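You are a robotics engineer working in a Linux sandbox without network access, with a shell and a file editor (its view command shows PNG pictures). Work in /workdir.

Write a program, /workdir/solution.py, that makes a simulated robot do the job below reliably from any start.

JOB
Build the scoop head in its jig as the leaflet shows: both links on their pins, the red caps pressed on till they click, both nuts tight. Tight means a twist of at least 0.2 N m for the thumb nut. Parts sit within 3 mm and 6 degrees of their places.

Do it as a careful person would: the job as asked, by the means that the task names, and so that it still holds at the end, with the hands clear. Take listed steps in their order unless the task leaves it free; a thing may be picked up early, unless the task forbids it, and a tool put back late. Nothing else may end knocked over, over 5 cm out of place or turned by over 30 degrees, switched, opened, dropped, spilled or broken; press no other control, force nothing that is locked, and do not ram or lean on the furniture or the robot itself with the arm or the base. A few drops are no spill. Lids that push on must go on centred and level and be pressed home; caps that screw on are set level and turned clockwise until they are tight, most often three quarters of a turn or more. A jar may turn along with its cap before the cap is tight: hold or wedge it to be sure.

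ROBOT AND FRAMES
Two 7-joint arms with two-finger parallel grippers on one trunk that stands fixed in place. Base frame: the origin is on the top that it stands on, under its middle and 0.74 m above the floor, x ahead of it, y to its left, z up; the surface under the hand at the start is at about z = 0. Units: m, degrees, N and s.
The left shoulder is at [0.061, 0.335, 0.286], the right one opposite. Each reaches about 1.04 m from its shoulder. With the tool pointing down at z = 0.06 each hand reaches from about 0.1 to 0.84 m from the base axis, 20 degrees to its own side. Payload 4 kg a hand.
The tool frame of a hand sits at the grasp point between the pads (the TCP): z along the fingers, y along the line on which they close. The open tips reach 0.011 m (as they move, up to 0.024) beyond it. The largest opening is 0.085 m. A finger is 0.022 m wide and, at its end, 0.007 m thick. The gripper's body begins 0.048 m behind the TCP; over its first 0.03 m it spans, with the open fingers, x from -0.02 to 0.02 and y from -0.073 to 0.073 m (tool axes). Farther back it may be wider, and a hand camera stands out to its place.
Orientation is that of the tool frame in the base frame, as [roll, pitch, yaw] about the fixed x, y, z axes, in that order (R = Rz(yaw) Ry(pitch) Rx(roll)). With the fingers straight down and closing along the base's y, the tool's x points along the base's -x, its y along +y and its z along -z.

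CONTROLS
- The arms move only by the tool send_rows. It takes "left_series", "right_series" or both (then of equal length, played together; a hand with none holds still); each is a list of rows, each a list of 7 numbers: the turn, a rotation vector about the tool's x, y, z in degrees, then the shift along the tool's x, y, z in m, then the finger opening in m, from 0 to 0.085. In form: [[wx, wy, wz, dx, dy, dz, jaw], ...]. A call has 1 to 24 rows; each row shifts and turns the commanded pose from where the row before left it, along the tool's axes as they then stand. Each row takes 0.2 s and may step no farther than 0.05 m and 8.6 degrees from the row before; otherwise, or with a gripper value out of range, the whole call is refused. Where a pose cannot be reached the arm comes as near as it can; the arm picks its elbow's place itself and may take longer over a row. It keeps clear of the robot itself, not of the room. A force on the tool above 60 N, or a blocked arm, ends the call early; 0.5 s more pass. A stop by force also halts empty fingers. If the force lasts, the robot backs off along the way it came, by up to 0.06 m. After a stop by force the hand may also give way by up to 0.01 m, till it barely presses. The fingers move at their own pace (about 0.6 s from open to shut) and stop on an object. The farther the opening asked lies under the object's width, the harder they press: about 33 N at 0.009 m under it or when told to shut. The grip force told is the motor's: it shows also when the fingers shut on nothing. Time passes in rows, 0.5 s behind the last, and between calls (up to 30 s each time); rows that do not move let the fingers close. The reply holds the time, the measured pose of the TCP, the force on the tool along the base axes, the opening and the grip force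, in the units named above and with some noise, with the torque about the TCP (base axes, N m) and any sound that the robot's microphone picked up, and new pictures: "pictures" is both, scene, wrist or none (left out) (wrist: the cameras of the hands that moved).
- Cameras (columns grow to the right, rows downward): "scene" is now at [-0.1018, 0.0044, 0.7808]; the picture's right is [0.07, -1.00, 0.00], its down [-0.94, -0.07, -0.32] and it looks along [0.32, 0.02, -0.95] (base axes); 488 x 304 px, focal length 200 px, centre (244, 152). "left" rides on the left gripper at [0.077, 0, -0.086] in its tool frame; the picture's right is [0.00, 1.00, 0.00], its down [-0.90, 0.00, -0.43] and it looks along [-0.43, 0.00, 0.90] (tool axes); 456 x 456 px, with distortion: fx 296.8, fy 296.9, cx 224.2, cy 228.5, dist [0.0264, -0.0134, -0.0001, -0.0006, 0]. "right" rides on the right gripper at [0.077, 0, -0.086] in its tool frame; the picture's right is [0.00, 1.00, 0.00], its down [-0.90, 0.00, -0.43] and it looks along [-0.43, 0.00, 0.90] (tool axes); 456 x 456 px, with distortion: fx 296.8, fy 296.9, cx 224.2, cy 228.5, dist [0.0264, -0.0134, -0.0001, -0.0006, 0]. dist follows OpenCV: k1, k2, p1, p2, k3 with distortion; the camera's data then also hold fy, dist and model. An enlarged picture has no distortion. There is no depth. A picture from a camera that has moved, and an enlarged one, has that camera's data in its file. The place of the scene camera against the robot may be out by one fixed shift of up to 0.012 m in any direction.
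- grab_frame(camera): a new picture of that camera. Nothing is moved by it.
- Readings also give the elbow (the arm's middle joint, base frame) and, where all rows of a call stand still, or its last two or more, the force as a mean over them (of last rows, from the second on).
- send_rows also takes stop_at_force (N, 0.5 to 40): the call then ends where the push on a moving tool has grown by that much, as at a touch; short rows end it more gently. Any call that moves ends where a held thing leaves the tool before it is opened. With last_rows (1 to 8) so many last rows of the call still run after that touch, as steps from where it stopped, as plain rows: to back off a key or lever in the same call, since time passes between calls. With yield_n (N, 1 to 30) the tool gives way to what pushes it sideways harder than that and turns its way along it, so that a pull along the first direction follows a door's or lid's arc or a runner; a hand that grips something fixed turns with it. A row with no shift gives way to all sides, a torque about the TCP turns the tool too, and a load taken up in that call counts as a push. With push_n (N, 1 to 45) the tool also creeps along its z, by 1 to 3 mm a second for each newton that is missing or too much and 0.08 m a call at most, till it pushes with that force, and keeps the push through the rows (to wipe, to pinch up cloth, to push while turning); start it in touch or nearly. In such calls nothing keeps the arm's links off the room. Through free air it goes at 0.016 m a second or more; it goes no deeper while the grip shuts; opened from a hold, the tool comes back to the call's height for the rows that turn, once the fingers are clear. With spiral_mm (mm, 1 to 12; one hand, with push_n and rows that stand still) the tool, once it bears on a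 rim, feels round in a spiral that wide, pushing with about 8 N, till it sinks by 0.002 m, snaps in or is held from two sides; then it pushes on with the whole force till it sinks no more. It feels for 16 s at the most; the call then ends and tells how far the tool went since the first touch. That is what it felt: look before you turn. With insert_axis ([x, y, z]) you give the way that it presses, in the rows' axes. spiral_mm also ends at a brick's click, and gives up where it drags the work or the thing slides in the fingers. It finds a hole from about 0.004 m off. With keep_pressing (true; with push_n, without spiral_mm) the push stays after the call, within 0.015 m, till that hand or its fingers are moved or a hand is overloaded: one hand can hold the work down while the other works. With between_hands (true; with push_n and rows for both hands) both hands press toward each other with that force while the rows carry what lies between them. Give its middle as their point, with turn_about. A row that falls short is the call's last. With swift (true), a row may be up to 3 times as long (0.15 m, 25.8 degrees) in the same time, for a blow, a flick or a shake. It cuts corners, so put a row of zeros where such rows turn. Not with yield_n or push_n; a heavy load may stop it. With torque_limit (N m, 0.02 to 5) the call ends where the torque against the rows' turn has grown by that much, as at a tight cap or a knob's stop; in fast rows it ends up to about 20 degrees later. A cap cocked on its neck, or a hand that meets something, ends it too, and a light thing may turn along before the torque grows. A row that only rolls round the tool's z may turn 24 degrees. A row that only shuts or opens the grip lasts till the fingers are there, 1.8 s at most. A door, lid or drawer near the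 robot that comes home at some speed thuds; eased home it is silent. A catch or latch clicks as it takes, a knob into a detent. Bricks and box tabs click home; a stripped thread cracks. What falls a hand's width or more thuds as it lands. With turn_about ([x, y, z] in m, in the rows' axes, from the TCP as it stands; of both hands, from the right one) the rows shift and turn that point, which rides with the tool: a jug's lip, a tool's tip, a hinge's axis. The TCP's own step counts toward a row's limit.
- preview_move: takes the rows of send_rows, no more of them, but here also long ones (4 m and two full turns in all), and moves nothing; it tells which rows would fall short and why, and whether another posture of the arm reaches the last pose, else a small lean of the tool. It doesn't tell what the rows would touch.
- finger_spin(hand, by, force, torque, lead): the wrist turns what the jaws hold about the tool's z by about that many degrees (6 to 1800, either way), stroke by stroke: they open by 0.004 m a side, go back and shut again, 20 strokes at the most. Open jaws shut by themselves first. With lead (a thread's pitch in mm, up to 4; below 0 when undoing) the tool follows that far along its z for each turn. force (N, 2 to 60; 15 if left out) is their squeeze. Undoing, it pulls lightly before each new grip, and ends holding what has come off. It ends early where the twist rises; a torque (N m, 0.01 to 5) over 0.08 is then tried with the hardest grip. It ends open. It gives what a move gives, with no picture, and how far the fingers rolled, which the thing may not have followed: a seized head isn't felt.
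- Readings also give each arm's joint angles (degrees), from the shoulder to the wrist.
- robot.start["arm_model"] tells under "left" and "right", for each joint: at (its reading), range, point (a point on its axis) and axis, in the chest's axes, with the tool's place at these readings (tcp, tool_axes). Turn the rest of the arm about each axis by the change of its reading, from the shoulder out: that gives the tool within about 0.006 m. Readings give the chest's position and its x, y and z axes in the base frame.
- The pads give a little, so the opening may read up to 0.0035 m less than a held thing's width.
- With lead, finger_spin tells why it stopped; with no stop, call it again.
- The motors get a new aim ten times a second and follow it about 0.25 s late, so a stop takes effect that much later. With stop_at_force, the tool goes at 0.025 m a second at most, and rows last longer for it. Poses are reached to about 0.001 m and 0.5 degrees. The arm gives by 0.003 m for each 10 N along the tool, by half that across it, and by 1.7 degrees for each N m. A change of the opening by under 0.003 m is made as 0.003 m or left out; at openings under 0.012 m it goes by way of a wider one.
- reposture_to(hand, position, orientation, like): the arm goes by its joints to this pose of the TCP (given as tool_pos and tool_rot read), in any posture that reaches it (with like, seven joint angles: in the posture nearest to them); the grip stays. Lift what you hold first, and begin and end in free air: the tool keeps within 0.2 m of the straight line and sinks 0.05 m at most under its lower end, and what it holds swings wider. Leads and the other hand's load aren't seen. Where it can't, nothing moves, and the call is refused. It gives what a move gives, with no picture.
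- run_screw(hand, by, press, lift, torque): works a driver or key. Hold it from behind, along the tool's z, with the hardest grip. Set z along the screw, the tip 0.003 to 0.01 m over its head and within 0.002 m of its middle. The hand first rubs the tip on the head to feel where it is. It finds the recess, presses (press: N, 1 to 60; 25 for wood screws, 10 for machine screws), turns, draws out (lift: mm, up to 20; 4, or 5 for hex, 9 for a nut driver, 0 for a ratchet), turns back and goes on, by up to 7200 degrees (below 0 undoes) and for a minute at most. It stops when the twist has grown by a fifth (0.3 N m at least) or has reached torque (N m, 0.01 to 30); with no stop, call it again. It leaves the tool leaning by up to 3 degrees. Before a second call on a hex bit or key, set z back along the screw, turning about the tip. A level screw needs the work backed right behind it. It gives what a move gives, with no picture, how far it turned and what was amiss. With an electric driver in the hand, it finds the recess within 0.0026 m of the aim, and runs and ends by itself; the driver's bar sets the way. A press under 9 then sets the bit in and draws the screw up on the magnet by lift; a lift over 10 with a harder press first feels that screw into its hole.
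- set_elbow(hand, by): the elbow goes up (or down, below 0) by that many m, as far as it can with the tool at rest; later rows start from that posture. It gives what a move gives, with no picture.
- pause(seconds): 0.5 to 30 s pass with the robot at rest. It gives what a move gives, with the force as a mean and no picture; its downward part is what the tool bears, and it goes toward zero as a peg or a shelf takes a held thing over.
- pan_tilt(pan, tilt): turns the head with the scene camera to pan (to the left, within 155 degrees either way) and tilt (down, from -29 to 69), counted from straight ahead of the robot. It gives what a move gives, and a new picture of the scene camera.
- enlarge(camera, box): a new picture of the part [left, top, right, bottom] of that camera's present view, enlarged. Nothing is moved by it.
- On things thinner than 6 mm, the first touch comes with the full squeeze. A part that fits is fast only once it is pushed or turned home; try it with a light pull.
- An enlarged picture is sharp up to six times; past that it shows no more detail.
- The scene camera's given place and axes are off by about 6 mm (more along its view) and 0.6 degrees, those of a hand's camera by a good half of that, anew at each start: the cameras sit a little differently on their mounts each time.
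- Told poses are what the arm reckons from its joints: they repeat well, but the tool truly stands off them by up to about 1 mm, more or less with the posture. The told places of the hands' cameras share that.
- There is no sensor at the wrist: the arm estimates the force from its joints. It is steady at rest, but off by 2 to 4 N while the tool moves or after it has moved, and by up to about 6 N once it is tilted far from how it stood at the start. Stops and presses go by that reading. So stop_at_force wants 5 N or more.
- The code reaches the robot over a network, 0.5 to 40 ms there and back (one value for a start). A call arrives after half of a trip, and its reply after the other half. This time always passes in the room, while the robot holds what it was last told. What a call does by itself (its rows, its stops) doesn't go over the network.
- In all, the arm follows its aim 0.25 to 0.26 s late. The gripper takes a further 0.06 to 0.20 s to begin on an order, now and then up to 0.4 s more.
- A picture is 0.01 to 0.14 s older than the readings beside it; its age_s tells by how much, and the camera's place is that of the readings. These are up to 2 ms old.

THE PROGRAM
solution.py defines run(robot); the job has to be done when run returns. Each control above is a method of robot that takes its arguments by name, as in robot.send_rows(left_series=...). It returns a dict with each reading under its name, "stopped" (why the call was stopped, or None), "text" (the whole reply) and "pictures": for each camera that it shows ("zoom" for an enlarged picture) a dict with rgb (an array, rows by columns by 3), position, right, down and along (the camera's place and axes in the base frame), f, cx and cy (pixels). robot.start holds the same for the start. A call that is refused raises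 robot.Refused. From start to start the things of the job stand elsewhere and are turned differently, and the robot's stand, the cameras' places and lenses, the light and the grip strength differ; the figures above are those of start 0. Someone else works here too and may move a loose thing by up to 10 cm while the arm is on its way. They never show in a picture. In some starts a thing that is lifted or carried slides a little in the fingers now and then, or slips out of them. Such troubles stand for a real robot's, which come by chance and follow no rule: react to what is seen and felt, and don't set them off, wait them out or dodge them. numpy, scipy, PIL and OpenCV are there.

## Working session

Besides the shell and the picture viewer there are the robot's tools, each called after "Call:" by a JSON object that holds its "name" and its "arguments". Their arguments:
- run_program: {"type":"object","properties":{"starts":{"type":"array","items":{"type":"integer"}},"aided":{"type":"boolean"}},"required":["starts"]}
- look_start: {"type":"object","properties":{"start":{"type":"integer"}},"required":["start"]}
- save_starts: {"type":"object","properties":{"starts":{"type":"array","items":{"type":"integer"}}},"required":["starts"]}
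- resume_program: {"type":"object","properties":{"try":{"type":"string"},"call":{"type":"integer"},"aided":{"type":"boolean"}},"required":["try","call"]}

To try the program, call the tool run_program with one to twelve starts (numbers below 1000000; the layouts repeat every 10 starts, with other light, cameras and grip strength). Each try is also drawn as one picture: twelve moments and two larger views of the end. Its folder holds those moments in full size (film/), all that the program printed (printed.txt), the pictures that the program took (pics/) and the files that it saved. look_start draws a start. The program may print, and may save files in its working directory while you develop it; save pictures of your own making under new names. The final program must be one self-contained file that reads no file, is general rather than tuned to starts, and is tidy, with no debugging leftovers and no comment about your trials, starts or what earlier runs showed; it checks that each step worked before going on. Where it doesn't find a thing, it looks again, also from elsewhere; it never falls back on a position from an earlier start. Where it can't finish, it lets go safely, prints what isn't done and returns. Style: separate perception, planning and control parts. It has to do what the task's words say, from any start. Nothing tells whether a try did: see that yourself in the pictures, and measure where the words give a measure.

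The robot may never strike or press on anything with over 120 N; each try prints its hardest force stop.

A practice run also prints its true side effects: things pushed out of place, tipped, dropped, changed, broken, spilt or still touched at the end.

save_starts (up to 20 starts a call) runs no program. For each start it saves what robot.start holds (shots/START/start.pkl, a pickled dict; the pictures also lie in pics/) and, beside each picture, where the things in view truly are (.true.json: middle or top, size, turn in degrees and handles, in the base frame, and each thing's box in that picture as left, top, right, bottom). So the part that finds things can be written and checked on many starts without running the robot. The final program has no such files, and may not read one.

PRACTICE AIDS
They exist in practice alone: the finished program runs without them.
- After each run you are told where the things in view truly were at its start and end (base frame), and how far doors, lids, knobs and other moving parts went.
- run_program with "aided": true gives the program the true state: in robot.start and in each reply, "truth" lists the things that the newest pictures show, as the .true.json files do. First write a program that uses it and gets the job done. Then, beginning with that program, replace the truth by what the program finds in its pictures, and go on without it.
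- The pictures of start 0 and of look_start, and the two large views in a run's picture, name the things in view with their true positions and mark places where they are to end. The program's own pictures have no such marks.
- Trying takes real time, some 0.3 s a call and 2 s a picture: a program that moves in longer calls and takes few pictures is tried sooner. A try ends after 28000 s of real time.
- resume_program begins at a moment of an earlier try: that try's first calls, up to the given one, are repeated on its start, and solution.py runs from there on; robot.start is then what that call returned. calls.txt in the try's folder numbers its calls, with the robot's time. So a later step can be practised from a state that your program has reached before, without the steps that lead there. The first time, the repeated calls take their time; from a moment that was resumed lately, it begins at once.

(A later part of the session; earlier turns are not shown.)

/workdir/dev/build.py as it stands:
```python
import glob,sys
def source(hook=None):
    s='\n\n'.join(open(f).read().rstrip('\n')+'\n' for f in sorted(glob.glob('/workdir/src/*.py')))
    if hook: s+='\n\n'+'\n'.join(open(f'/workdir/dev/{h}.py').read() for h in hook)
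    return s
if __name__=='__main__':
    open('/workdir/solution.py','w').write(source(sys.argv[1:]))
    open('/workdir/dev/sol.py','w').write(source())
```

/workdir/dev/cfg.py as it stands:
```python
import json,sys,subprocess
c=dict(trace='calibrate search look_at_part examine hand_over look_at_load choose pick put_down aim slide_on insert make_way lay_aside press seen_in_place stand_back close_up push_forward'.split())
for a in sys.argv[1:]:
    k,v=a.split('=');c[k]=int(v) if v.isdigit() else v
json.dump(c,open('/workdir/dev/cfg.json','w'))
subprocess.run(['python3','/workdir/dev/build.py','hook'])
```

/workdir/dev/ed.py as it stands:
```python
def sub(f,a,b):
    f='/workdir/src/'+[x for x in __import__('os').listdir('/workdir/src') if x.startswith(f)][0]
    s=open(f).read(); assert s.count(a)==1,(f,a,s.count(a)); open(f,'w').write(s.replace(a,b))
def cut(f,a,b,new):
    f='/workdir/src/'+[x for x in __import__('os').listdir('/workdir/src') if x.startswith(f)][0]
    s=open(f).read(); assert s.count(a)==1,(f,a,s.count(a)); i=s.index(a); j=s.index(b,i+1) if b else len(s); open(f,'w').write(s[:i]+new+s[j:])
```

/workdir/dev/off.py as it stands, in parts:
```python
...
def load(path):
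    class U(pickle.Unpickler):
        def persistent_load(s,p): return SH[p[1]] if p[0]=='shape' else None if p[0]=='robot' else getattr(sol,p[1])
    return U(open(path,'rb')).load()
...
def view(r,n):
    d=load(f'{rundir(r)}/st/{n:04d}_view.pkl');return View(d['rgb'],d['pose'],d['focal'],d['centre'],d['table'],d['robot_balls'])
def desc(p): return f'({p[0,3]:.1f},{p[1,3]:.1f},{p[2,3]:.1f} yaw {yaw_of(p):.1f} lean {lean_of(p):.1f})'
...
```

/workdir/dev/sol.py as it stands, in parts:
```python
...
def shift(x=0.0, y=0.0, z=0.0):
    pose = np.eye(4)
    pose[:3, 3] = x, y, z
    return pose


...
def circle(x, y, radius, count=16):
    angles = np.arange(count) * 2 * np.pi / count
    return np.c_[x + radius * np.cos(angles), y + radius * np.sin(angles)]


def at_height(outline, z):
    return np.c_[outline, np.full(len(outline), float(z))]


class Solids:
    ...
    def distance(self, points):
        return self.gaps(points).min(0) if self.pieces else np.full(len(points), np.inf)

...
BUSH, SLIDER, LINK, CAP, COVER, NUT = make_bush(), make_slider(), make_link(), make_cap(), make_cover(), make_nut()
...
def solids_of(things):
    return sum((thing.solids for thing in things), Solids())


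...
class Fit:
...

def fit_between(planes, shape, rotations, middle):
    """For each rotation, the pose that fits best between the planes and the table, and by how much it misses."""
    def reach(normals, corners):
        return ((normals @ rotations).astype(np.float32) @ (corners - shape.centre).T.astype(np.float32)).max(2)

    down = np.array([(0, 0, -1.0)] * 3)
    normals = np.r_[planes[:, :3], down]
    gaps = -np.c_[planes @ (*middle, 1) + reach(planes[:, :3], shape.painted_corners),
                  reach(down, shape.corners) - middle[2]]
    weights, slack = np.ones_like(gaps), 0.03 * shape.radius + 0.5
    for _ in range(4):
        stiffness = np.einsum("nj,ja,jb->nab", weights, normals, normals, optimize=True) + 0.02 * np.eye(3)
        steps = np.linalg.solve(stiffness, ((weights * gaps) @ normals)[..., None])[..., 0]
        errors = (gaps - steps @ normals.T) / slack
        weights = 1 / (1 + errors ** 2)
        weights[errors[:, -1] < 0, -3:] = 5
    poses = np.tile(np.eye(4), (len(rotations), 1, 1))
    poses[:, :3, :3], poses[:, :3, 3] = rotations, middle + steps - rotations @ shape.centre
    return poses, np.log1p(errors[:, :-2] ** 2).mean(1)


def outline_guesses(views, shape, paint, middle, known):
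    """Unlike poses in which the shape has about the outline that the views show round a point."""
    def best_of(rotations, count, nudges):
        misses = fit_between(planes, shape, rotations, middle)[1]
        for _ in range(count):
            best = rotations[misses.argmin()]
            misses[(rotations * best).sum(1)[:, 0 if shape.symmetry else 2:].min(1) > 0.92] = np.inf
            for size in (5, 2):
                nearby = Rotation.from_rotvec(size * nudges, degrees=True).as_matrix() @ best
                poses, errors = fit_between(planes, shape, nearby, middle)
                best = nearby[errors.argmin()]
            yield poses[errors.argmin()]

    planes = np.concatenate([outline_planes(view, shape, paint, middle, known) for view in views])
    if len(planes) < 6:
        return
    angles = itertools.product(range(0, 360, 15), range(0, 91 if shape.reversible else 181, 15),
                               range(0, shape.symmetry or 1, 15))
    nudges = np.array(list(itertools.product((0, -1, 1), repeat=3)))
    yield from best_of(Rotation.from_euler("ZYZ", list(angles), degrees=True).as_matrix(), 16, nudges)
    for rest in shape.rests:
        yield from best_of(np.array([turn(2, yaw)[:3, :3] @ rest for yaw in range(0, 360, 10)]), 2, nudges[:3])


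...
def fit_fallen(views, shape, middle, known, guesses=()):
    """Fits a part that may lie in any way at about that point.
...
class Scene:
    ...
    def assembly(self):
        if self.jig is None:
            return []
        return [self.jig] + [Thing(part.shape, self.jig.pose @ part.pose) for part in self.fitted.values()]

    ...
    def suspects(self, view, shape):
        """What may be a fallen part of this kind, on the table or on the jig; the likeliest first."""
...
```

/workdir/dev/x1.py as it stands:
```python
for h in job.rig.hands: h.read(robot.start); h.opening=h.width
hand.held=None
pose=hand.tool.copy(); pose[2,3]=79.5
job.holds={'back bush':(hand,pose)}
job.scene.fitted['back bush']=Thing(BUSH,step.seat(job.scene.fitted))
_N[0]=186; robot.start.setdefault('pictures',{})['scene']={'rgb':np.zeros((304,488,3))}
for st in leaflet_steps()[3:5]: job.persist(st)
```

View /workdir/pics/a.png

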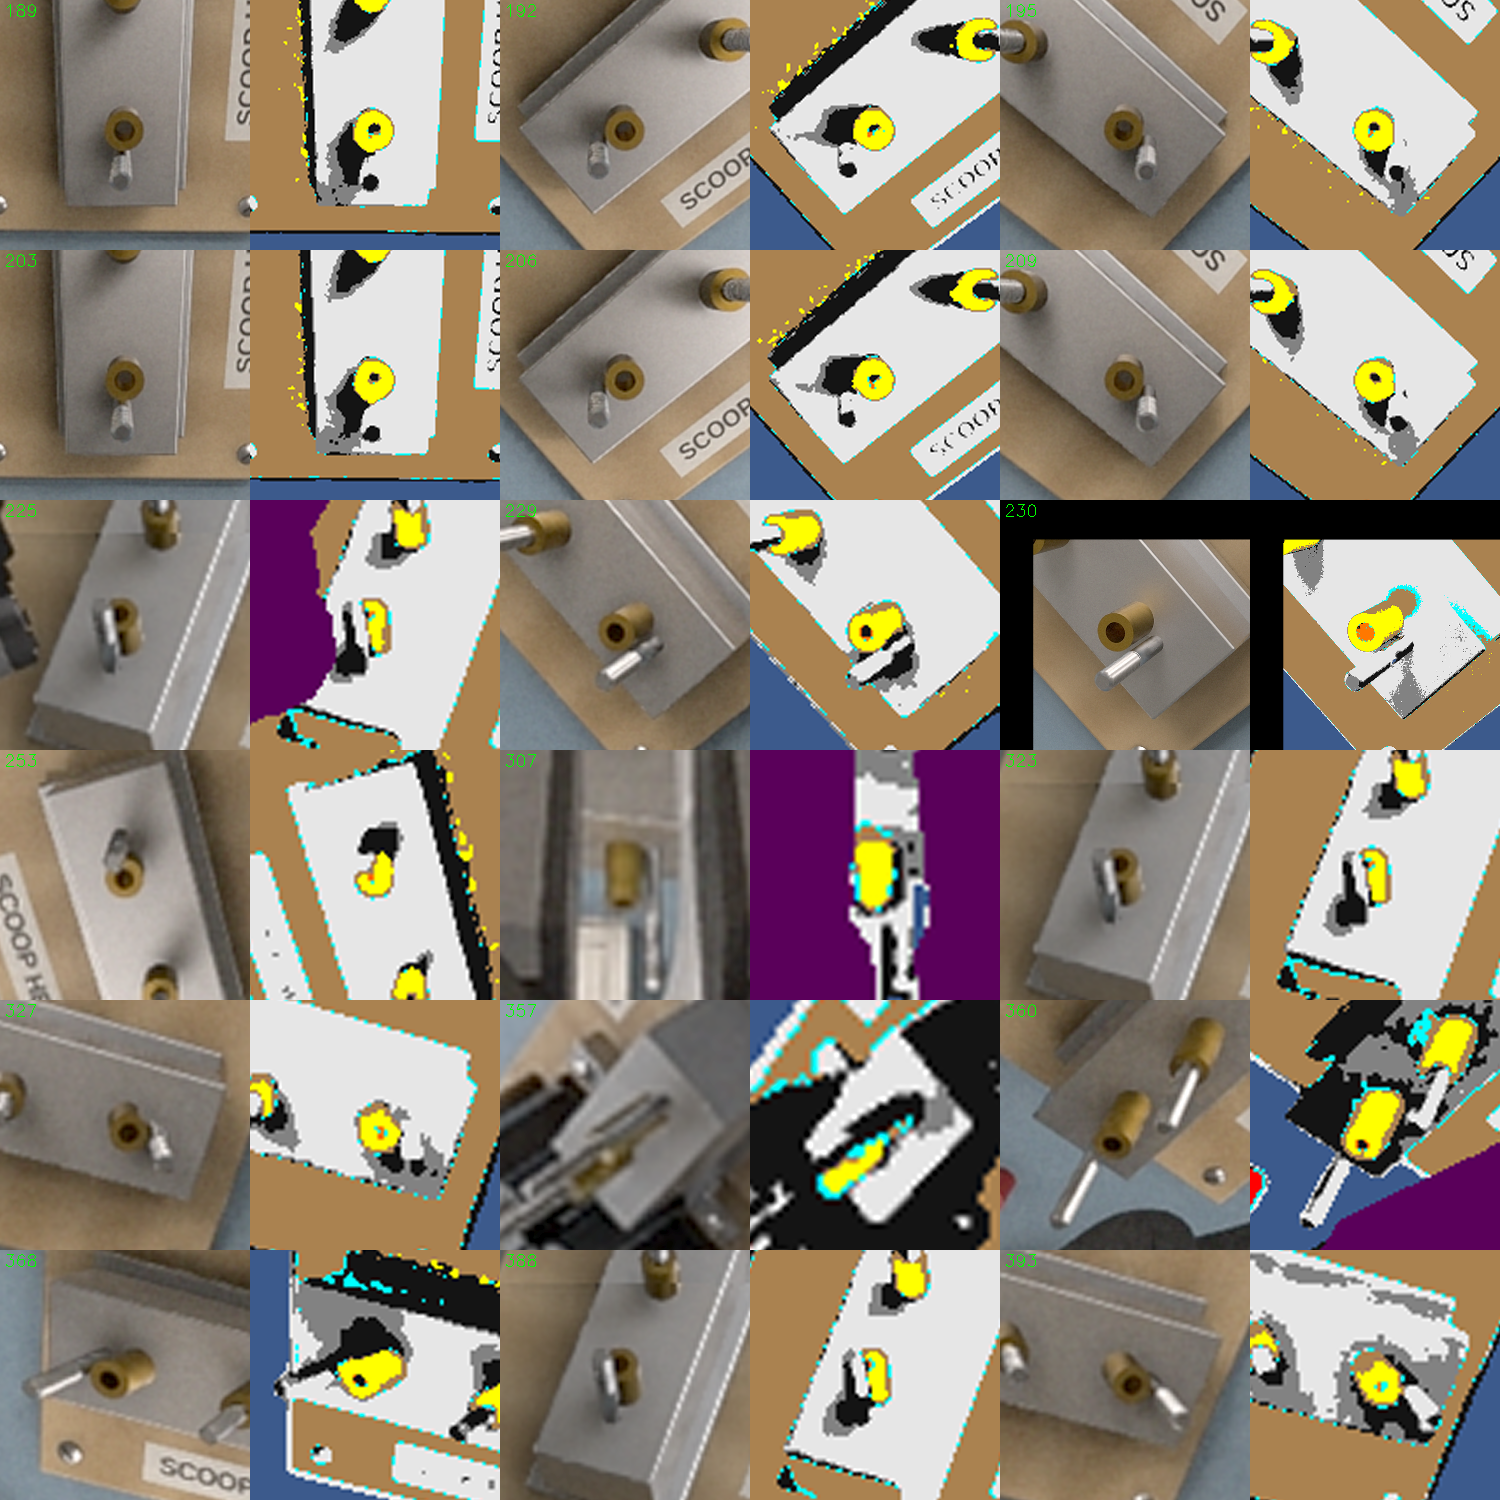

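```bash
cd /workdir/dev; cat > _e.py <<'E'
from ed import *
sub('30','''def fit_between(planes, shape, rotations, middle):
    """For each rotation, the pose that fits best between the planes and the table, and by how much it misses."""''',
'''def floor_under(things, middle, radius):
    """The height of the lowest ground round a point."""
    ring, solids = middle[:2] + circle(0, 0, radius, 6), solids_of(things)
    return next((z for z in np.arange(middle[2], 0, -1) if (solids.distance(at_height(ring, z)) < 0.5).all()), 0.0)


def fit_between(planes, shape, rotations, middle, floor):
    """For each rotation, the pose that fits best between the planes and the floor, and by how much it misses."""''')
sub('30','reach(down, shape.corners) - middle[2]]','reach(down, shape.corners) + floor - middle[2]]')
sub('30','misses = fit_between(planes, shape, rotations, middle)[1]','misses = fit_between(planes, shape, rotations, middle, floor)[1]')
sub('30','poses, errors = fit_between(planes, shape, nearby, middle)','poses, errors = fit_between(planes, shape, nearby, middle, floor)')
sub('30','''    if len(planes) < 6:
        return
''','''    if len(planes) < 6:
        return
    floor = floor_under(known, middle, 0.6 * shape.radius)
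''')
E
python3 _e.py; python3 build.py; cat > _t.py <<'E'
from off import *
job,hand,name,seat=load('/workdir/runs/031_start66/st/0156_held_back_bush.pkl')
sc=job.scene
known=sc.assembly()
for mid in [(231.5,-122,61.5),(238,-130,58)]:
  for ns in ([230],[229],[253],[327],[360]):
    f=fit_fallen([view('034_start66',n) for n in ns],BUSH,np.array(mid,float),known,[shift(231.5,-122,52)])
    print(mid,ns,desc(f.pose),round(f.support,2))
for n in (225,229,253,323,327,360,368,393):
    print(n,[(desc(t.pose)) for t in sc.suspects(view('034_start66',n),BUSH)])
E
python3 _t.py
```

```text
(231.5, -122, 61.5) [230] (237.8,-129.8,51.8 yaw 160.0 lean 0.5) 1.0
(231.5, -122, 61.5) [229] (237.6,-129.1,49.5 yaw 173.0 lean 3.4) 0.85
(231.5, -122, 61.5) [253] (236.3,-128.0,49.7 yaw 5.7 lean 7.5) 0.93
(231.5, -122, 61.5) [327] (237.4,-124.2,52.7 yaw -105.5 lean 15.1) 0.89
(231.5, -122, 61.5) [360] (242.4,-132.1,52.5 yaw 106.3 lean 43.6) 0.86
(238, -130, 58) [230] (237.9,-129.7,51.6 yaw -100.0 lean 0.3) 1.0
(238, -130, 58) [229] (237.1,-128.1,51.3 yaw -51.3 lean 4.6) 0.89
(238, -130, 58) [253] (236.4,-127.4,50.0 yaw -6.7 lean 8.6) 0.94
(238, -130, 58) [327] (237.2,-124.1,52.2 yaw 72.5 lean 15.1) 0.89
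(238, -130, 58) [360] (243.5,-132.4,53.5 yaw 165.2 lean 44.0) 0.88
225 ['(240.8,-126.6,52.2 yaw -173.6 lean 8.7)']
229 ['(237.0,-129.3,50.4 yaw -100.0 lean 3.9)']
253 ['(236.4,-127.5,49.7 yaw -6.7 lean 8.5)']
323 ['(238.7,-125.9,52.3 yaw -79.8 lean 7.4)']
327 ['(239.0,-126.0,52.4 yaw -106.9 lean 11.1)']
360 ['(243.1,-132.3,53.2 yaw 166.6 lean 44.4)']
368 ['(237.2,-129.5,48.1 yaw -82.1 lean 5.5)']
393 ['(234.8,-118.2,58.0 yaw -62.3 lean 64.9)']
```

```bash
cd /workdir; sed -n 1,330p src/50_planning.py
```

```text
SAFE_LEVEL = 112.0      # above the jig and all loose things
SAFE_INSET = 200.0      # from the table's edge, so that a part that falls stays on it
WIDE_MARGIN, NARROW_MARGIN = 16.0, 5.0


class Room:
    """What one arm has to keep clear of, and by what margin."""

    def __init__(self, arm, scene, other_arm, margin, leave_out=()):
        self.arm, self.table, self.misses, self.margin = arm, scene.table, scene.misses, margin
        self.balls = np.r_[MAST + (0, 0, 0, 0.6 * margin), HEAD, other_arm + (0, 0, 0, margin)]
        self.column = arm.column + (0, 0, 0, 0.7 * margin)
        self.tall = Solids()
        if scene.leaflet:
            behind = carry(inv(scene.table.pose), carry(scene.leaflet.pose, (0, 1000, 0)))
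            side = abs(behind[:2]).argmax()
            facing = turn(2, 90 * side + (0 if behind[side] > 0 else 180))
            wall = Solids.prism(rectangle(scene.table.half[side] + 5, 3000, -3000, 3000), -1000, 3000)
            self.tall = scene.leaflet.solids.grown(margin) + wall.moved(scene.table.pose @ facing)
        self.low = solids_of([thing for thing in scene.loose if thing not in leave_out] + scene.assembly())

    def clearance(self, tool, hand, elbow=None):
        """The room to spare from tall things; `hand` is the hand with its load, as balls."""
        hand = carry_balls(tool, hand)
        body = np.r_[hand, self.arm.limb_balls(tool, elbow)[2:]]
        return min(ball_gap(body, self.balls), ball_gap(hand, self.column), lowest(tool, PALM) - self.margin,
                   float((self.tall.distance(body[:, :3]) - body[:, 3]).min()),
                   float(self.table.inset(tool[:3, 3])) + 130)

    def low_clearance(self, tool, hand):
        """The distance from the jig and the loose things."""
        hand = carry_balls(tool, hand)
        hand = hand[hand[:, 2] - hand[:, 3] < SAFE_LEVEL + 20]
        if not len(hand):
            return 50.0
        return float((self.low.distance(hand[:, :3]) - hand[:, 3]).min())

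    def ease(self, tool, hand):
        """Above 0 where the arm can take this pose; the more the better."""
        slack = self.arm.slack(tool)
        return slack if slack < 0 else min(slack, self.clearance(tool, hand))

    def groping_ease(self, tool, hand):
        """The same for a hand that feels its way: at a pinch, its fingertips may brush against things."""
        allowance = (self.margin == NARROW_MARGIN) * (NARROW_MARGIN + 4)
        return self.ease(tool, hand - np.outer(hand[:, 2] > -15, (0, 0, 0, allowance)))


def lowest(tool, balls):
    return float((carry(tool, balls[:, :3])[:, 2] - balls[:, 3]).min())


def lifted(tool, hand, level=SAFE_LEVEL):
    """The pose, raised until the hand and its load are above that level."""
    return raised(tool, max(0.0, level - lowest(tool, hand)))


def leg_poses(arm, start, end, stride):
    """Poses from one polar place to another, no more than `stride` apart."""
    probe = [arm.from_polar(polar) for polar in np.linspace(start, end, 7)]
    steps = np.array([to_step(inv(a) @ b) for a, b in zip(probe, probe[1:])])
    length = max(np.linalg.norm(steps[:, :3], axis=1).max(), 5.5 * np.linalg.norm(steps[:, 3:], axis=1).max())
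    return [arm.from_polar(polar) for polar in np.linspace(start, end, math.ceil(6 * length / stride) + 1)[1:]]


class Router:
    """Finds clear ways through the air from one pose to another. Its stops are polar places."""

    def __init__(self, room, start, goal, hand, inset):
        self.room, self.hand = room, hand
        self.least_inset = min(inset, *room.table.inset([start[:3, 3], goal[:3, 3]]) - 15)
        self.start, self.goal = room.arm.to_polar(start), room.arm.to_polar(goal)
        self.least = min(0.0, room.ease(start, hand) - 1)
        self.least_low = min(10.0, room.low_clearance(start, hand) - 1, room.low_clearance(goal, hand) - 1)
        self.verdicts = {}

    def free(self, pose):
        return (self.room.table.inset(pose[:3, 3]) >= self.least_inset and self.room.ease(pose, self.hand) >= self.least
                and self.room.low_clearance(pose, self.hand) >= self.least_low)

    def clear(self, here, there):
        key = here.tobytes(), there.tobytes()
        if key not in self.verdicts:
            poses = leg_poses(self.room.arm, here, there, 20)[::-1]
            self.verdicts[key] = all(map(self.free, poses[::4] + poses[2::4] + poses[1::2]))
        return self.verdicts[key]

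    def plain_stops(self):
        """The direct way, then ways up, round at some radius, and down."""
        a, b = self.start, self.goal
        yield [a, b]
        for height, radius, turn_first in itertools.product((0, 175, 230, 330), (None, 275, 400, 560), (0, 1)):
            up, over = a.copy(), b.copy()
            up[2] = over[2] = max(height, a[2], b[2])
            attitude = (over if turn_first else up)[3:]
            yield [a, up, np.r_[up[0], radius or up[1], up[2], attitude],
                   np.r_[over[0], radius or over[1], up[2], attitude], over, b]

    def winding_stops(self):
        """Ways by random places, joined up from both ends."""
        random = np.random.default_rng(0)
        ends = np.array([self.start, self.goal])
        trees = [[[end]] for end in ends]
        for _ in range(250):
            blend = ends[0] + (ends[1] - ends[0]) * np.clip(random.uniform(-0.3, 1.3, 6), 0, 1)
            spot = blend + random.normal(0, 1, 6) * (12, 70, 0, 5, 5, 35) + (0, 0, random.uniform(0, 330), 0, 0, 0)
            if random.random() < 0.4:
                spot[1], spot[3:5] = random.uniform(170, 330), 0
            if abs(spot[5]) > 178 or not self.free(self.room.arm.from_polar(spot)):
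                continue
            links = [next((path for path in sorted(tree, key=lambda path: np.linalg.norm(
                (path[-1] - spot) * (6, 1, 1, 5, 5, 2)) + 100 * len(path))[:3] if self.clear(path[-1], spot)), None)
                for tree in trees]
            if all(links):
                yield links[0] + [spot] + links[1][::-1]
                return
            for tree, link in zip(trees, links):
                tree += [link + [spot]] if link else []

    def legs(self, thorough):
        if self.free(self.room.arm.from_polar(self.goal)):
            for stops in itertools.chain(self.plain_stops(), self.winding_stops() if thorough else ()):
                legs = [(here, there) for here, there in zip(stops, stops[1:]) if abs(here - there).max() > 0.01]
                if all(self.clear(*leg) for leg in legs):
                    return legs
        return None


def find_route(room, start, goal, hand, loaded, thorough=True):
    """A clear way through the air as a list of legs, each a list of poses; or None.

    A load is carried slowly and, if that can be done, well inside the table's edge.
    """
    for inset in (SAFE_INSET, 80, -np.inf) if loaded else [-np.inf]:
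        legs = Router(room, start, goal, hand, inset).legs(thorough and inset < 0)
        if legs is not None:
            return [leg_poses(room.arm, *leg, 35 if loaded else 45) for leg in legs]
    return None


def way_up(room, start, hand):
    """A pose beside this one and a pose in free air above that, clear of anything overhead; or None."""
    least = min(0.0, room.groping_ease(start, hand) - 1)
    for aside in np.concatenate([[(0, 0)]] + [circle(0, 0, reach, 12) for reach in (15, 30, 50, 80, 120)]):
        out = shift(*aside) @ start
        top = lifted(out, hand)
        slide = [shift(*aside * share) @ start for share in (0.2, 0.4, 0.6, 0.8, 1) if aside.any()]
        climb = [raised(out, by) for by in np.linspace(0, top[2, 3] - out[2, 3], 7)]
        if (room.ease(top, hand) > 0 and all(room.groping_ease(pose, hand) >= least for pose in climb + slide)
                and all(room.low_clearance(pose, hand) > 2 for pose in slide + climb * bool(slide))):
            return out, top
    return None


# ---- how to hold a part, and where to take it -------------------------------


@dataclass(eq=False)
class Hold:
    """A way to hold a part."""
    pose: np.ndarray    # of the tool, in the part's frame
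    width: float
    cost: float
    rest: np.ndarray    # of the part on the table, when it is let go


LEANS = [0] + [sign * lean for lean in (15, 25, 35, 45, 55, 62) for sign in (1, -1)]
HANDOVER_PLAY, STAND_OFF = 16.0, shift(z=-70)


def pinch(point, yaw, lean, rise, width):
    """The tool's pose with a point between the pads, `rise` above their lowest corner."""
    tip = tip_reach(width)
    x, z = 0.0, tip - rise
    if lean:
        # The middle of the level line across the pad.
        s, c = math.sin(math.radians(abs(lean))), math.cos(math.radians(lean))
        along_tip = min(2 * PAD_HALF_WIDTH, rise / s)
        x, z = np.sign(lean) * (PAD_HALF_WIDTH - along_tip / 2), tip - (2 * rise - along_tip * s) / c / 2
    return shift(*point) @ turn(2, yaw) @ turn(1, lean) @ DOWN @ shift(-x, 0, -z)


def holds(shape, grips, leans):
    """The ways to hold a part that stands upright; the tool leans about its closing axis."""
    spots = [(grip, spot) for grip in grips for spot in grip.spots]
    for (rank, (grip, spot)), lean in itertools.product(enumerate(spots), leans):
        for yaw in grip.yaws if shape.symmetry else [0]:
            pose = pinch((*spot, grip.top - 0.4 * grip.depth), yaw, lean, 0.6 * grip.depth, grip.width)
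            if clear_of(shape, pose, [grip.width + (3 if grip is shape.grip else 8)]):
                cost = 4 * rank + abs(lean) / 2 + 8 * (grip is not shape.grip) + 3 * (yaw and shape in JAWS.values())
                yield Hold(pose, grip.width, cost, np.eye(4))


def clamps(shape):
    """Where the fingers can shut on a part however it lies: a point, their closing line and the width."""
    for grip in shape.grips:
        for (x, y), side in itertools.product(grip.spots * (grip.yaws == ACROSS), (1, -1)[:1 + bool(shape.symmetry)]):
            for z in {round(grip.top - 4.5), round(grip.top / 2), round(min(grip.top / 2, 6))}:
                yield (x, y, z), (0, side, 0), grip.width
            for edge in (1, -1) * bool(shape.symmetry):
                yield (x, y + edge * (grip.width / 2 - 5), grip.top / 2), (0, 0, side), grip.top


def clear_of(shape, pose, openings):
    """Whether the hand, at this pose in a part's frame, can open that far without touching the part."""
    hand = carry_balls(pose, np.concatenate([PALM, *map(finger_balls, openings)]))
    return (shape.solids.distance(hand[:, :3]) - hand[:, 3]).min() > 0


def rest_for(part, pose, width):
    """How to put down a toppled part that is held like that, and the cost of it; or None.

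    It is stood up if it can be. Else a round part is laid on its side, and any other stays as it was.
    """
    shape = part.shape
    for tilt in (0,) if shape.symmetry else (0, 90, -90):
        rest = tipped(shape, turn(1, tilt))
        lean, fall = 180 - lean_of(rest @ pose), max(0.0, 0.5 - lowest(rest @ pose, finger_balls(width)))
        if lean < 57 and lowest(rest @ pose, PALM) > 22 and fall < 7:
            return raised(rest, fall), lean ** 2 / 200 + fall + 60 * bool(tilt)
    if shape.symmetry:
        return tipped(shape, shift(*shape.centre - part.centre) @ part.pose), 60
    return None


def righting_holds(part):
    """The ways to take a toppled part."""
    shape = part.shape
    floor = max(0.0, carry(part.pose, shape.corners)[:, 2].min())
    for (point, line, width), lean, depth in itertools.product(clamps(shape), LEANS, (6, 3)):
        x, y, z = part.pose[:3, :3] @ line
        if abs(z) > 0.6:
            continue
        roll = math.degrees(math.asin(z))
        frame = flat(*carry(part.pose, point), math.degrees(math.atan2(-x, y))) @ turn(0, roll)
        fingers = np.r_[finger_balls(width), finger_balls(width + 12)]
        rise = depth + min(0.0, lowest(frame @ pinch((0, 0, 0), 0, lean, depth, width), fingers) - floor - 1.5)
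        pose = inv(part.pose) @ frame @ pinch((0, 0, 0), 0, lean, rise, width)
        if rise > (-1 if shape.symmetry else 1.5) and clear_of(shape, pose, (width + 3, width + HANDOVER_PLAY)):
            if ending := rest_for(part, pose, width):
                cost = (lean ** 2 + 3 * roll ** 2) / 200 + 2 * (6 - rise) + math.dist(point, shape.centre) / 10
                yield Hold(pose, width, cost + ending[1], ending[0])


def same_turns(shape):
    """The turns that leave a part as it was."""
    return [turn(2, yaw) for yaw in range(0, 360, shape.symmetry or 15)]


def landing_ease(room, tool, opening, least_gap):
    """How well the hand can come down the last few centimetres to this pose, or below 0."""
    hand = hand_balls(opening)
    ease = room.groping_ease(tool, hand)
    if ease < 0:
        return ease
    return min(ease, 15, 5 * (min(room.low_clearance(raised(tool, by), hand) for by in (0, 8, 20, 40)) - least_gap))


@dataclass(eq=False)
class Plan:
    """A part, the arm that takes it and how, and the pose that the part is to be given."""
    part: Thing
    arm: ArmModel
    spin: np.ndarray
    hold: Hold
    opening: float
    merit: float = 0.0
    goal: np.ndarray = None
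    direct: bool = True     # whether the goal is the seat, or a better place to take the part from
    onward: Hold = None     # how the other hand takes the part over, if the goal is in the air

    @property
    def grasp(self):
        return self.part.pose @ self.spin @ self.hold.pose

    @property
    def hover(self):
        """The pose above the grasp with the fingertips just clear of the part."""
        top = carry(self.part.pose, self.part.shape.corners)[:, 2].max()
        return lifted(self.grasp, finger_balls(self.opening), top + 10)

    @property
    def delivery(self):
        return self.goal @ self.hold.pose


def merit_of(room, plan):
    """How good a grasp is, or None if the hand gets to it neither from above nor from the side."""
    hand, grasp = hand_balls(plan.opening), plan.grasp
    misses = sum(much_alike(miss, grasp) for miss in room.misses)
    ease = landing_ease(room, grasp, plan.opening, 1.0)
    if ease <= 0 or misses > 2:
        return None
    overhead = room.ease(lifted(grasp, hand), hand)
    if overhead <= 0 and (room.groping_ease(plan.hover, hand) <= 0 or not way_up(room, plan.hover, hand)):
        return None
    return (min(ease, max(overhead, 0)) + 3 * min(room.ease(grasp, hand), 0) + (plan.opening - plan.hold.width) / 2
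            - plan.hold.cost - 12 * misses)


def grasps(room, part, ways):
    """The plans with which this arm can take a part where it lies. Each way is a turn of the part and a hold."""
    for spin, hold in ways:
        for play in (12, 6):
            plan = Plan(part, room.arm, spin, hold, hold.width + play)
            if (merit := merit_of(room, plan)) is not None:
                yield replace(plan, merit=merit)
                break


def varied(plans):
    """The plans by merit, without those whose grasp is much like that of a better one."""
    kept = []
    for plan in sorted(plans, key=lambda plan: -plan.merit):
        if not any(much_alike(plan.grasp, grasp) for grasp in kept):
            kept.append(plan.grasp)
            yield plan


def all_ways(part):
    """The ways to take a part, however it lies."""
    shape = part.shape
    if not part.toppled:
        return list(itertools.product(same_turns(shape), holds(shape, shape.grips, LEANS)))
    level = turn(2, 0 if shape.symmetry else math.degrees(math.atan2(part.pose[2, 1], part.pose[2, 0])))
    flips = [np.eye(4), shape.half_turns[0]][:1 + shape.reversible]
    spins = [level @ spin @ flip for spin in same_turns(shape)[::2] for flip in flips]
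    return [(spin, hold) for spin in spins for hold in righting_holds(Thing(shape, part.pose @ spin))]
```

```bash
cd /workdir; python3 dev/cfg.py resume=/workdir/runs/031_start66/st/0156_held_back_bush.pkl exec=/workdir/dev/x1.py
```

```text
(no output)
```

Call:
{"name": "resume_program", "arguments": {"try": "031_start66", "call": 186}}

```text
start 66: the program ran to its end; ended at 378 s after 118 calls; force stops 0; side effects: none; picture: runs/035_start66/film.png
truly, at the start (base frame, m): scoop jaw middle [0.193, -0.293, 0.029], turned -15.0 degrees; link middle [0.09, 0.097, 0.019], turned -42.0 degrees; scoop jaw middle [0.337, -0.377, 0.029], turned 138.0 degrees; bush middle [0.439, -0.309, 0.01], turned -180.0 degrees; link middle [0.52, -0.532, 0.019], turned -75.0 degrees; slider middle [0.096, -0.098, 0.009], turned -3.0 degrees; cover plate middle [0.481, -0.352, 0.004], turned -41.0 degrees; thumb nut middle [0.174, 0.031, 0.009], turned -98.0 degrees; pin cap middle [0.665, -0.251, 0.007], turned -30.0 degrees; thumb nut middle [0.503, -0.342, 0.017], turned 32.0 degrees; scoop leaflet middle [0.553, -0.012, 0.133], turned -34.0 degrees; parts board middle [0.575, -0.517, 0.009], turned -75.0 degrees
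truly, at the end (base frame, m): scoop jaw middle [0.332, -0.258, 0.051], turned 44.0 degrees; bush middle [0.267, -0.158, 0.062], turned 154.0 degrees; link middle [0.09, 0.097, 0.019], turned -42.0 degrees; scoop jaw middle [0.366, -0.223, 0.051], turned 45.0 degrees; bush middle [0.232, -0.123, 0.062], turned 171.0 degrees; link middle [0.52, -0.532, 0.019], turned -75.0 degrees; slider middle [0.253, -0.143, 0.061], turned 45.0 degrees; cover plate middle [0.481, -0.352, 0.004], turned -41.0 degrees; pin cap middle [0.155, -0.043, 0.007], turned -61.0 degrees; thumb nut middle [0.174, 0.031, 0.009], turned -98.0 degrees; parts board middle [0.128, 0.139, 0.009], turned -42.0 degrees; scoop leaflet middle [0.553, -0.012, 0.133], turned -34.0 degrees
back bush: the back bush is not in its place
calls 304 real 197 sim 378.2
```

```bash
cd /workdir; python3 dev/cfg.py; mkdir -p dev/src_036; cp src/*.py dev/src_036/; df -h . | tail -1; du -sh runs
```

```text
/dev/vda        252G   15G   67G  18% /
13G	runs
```

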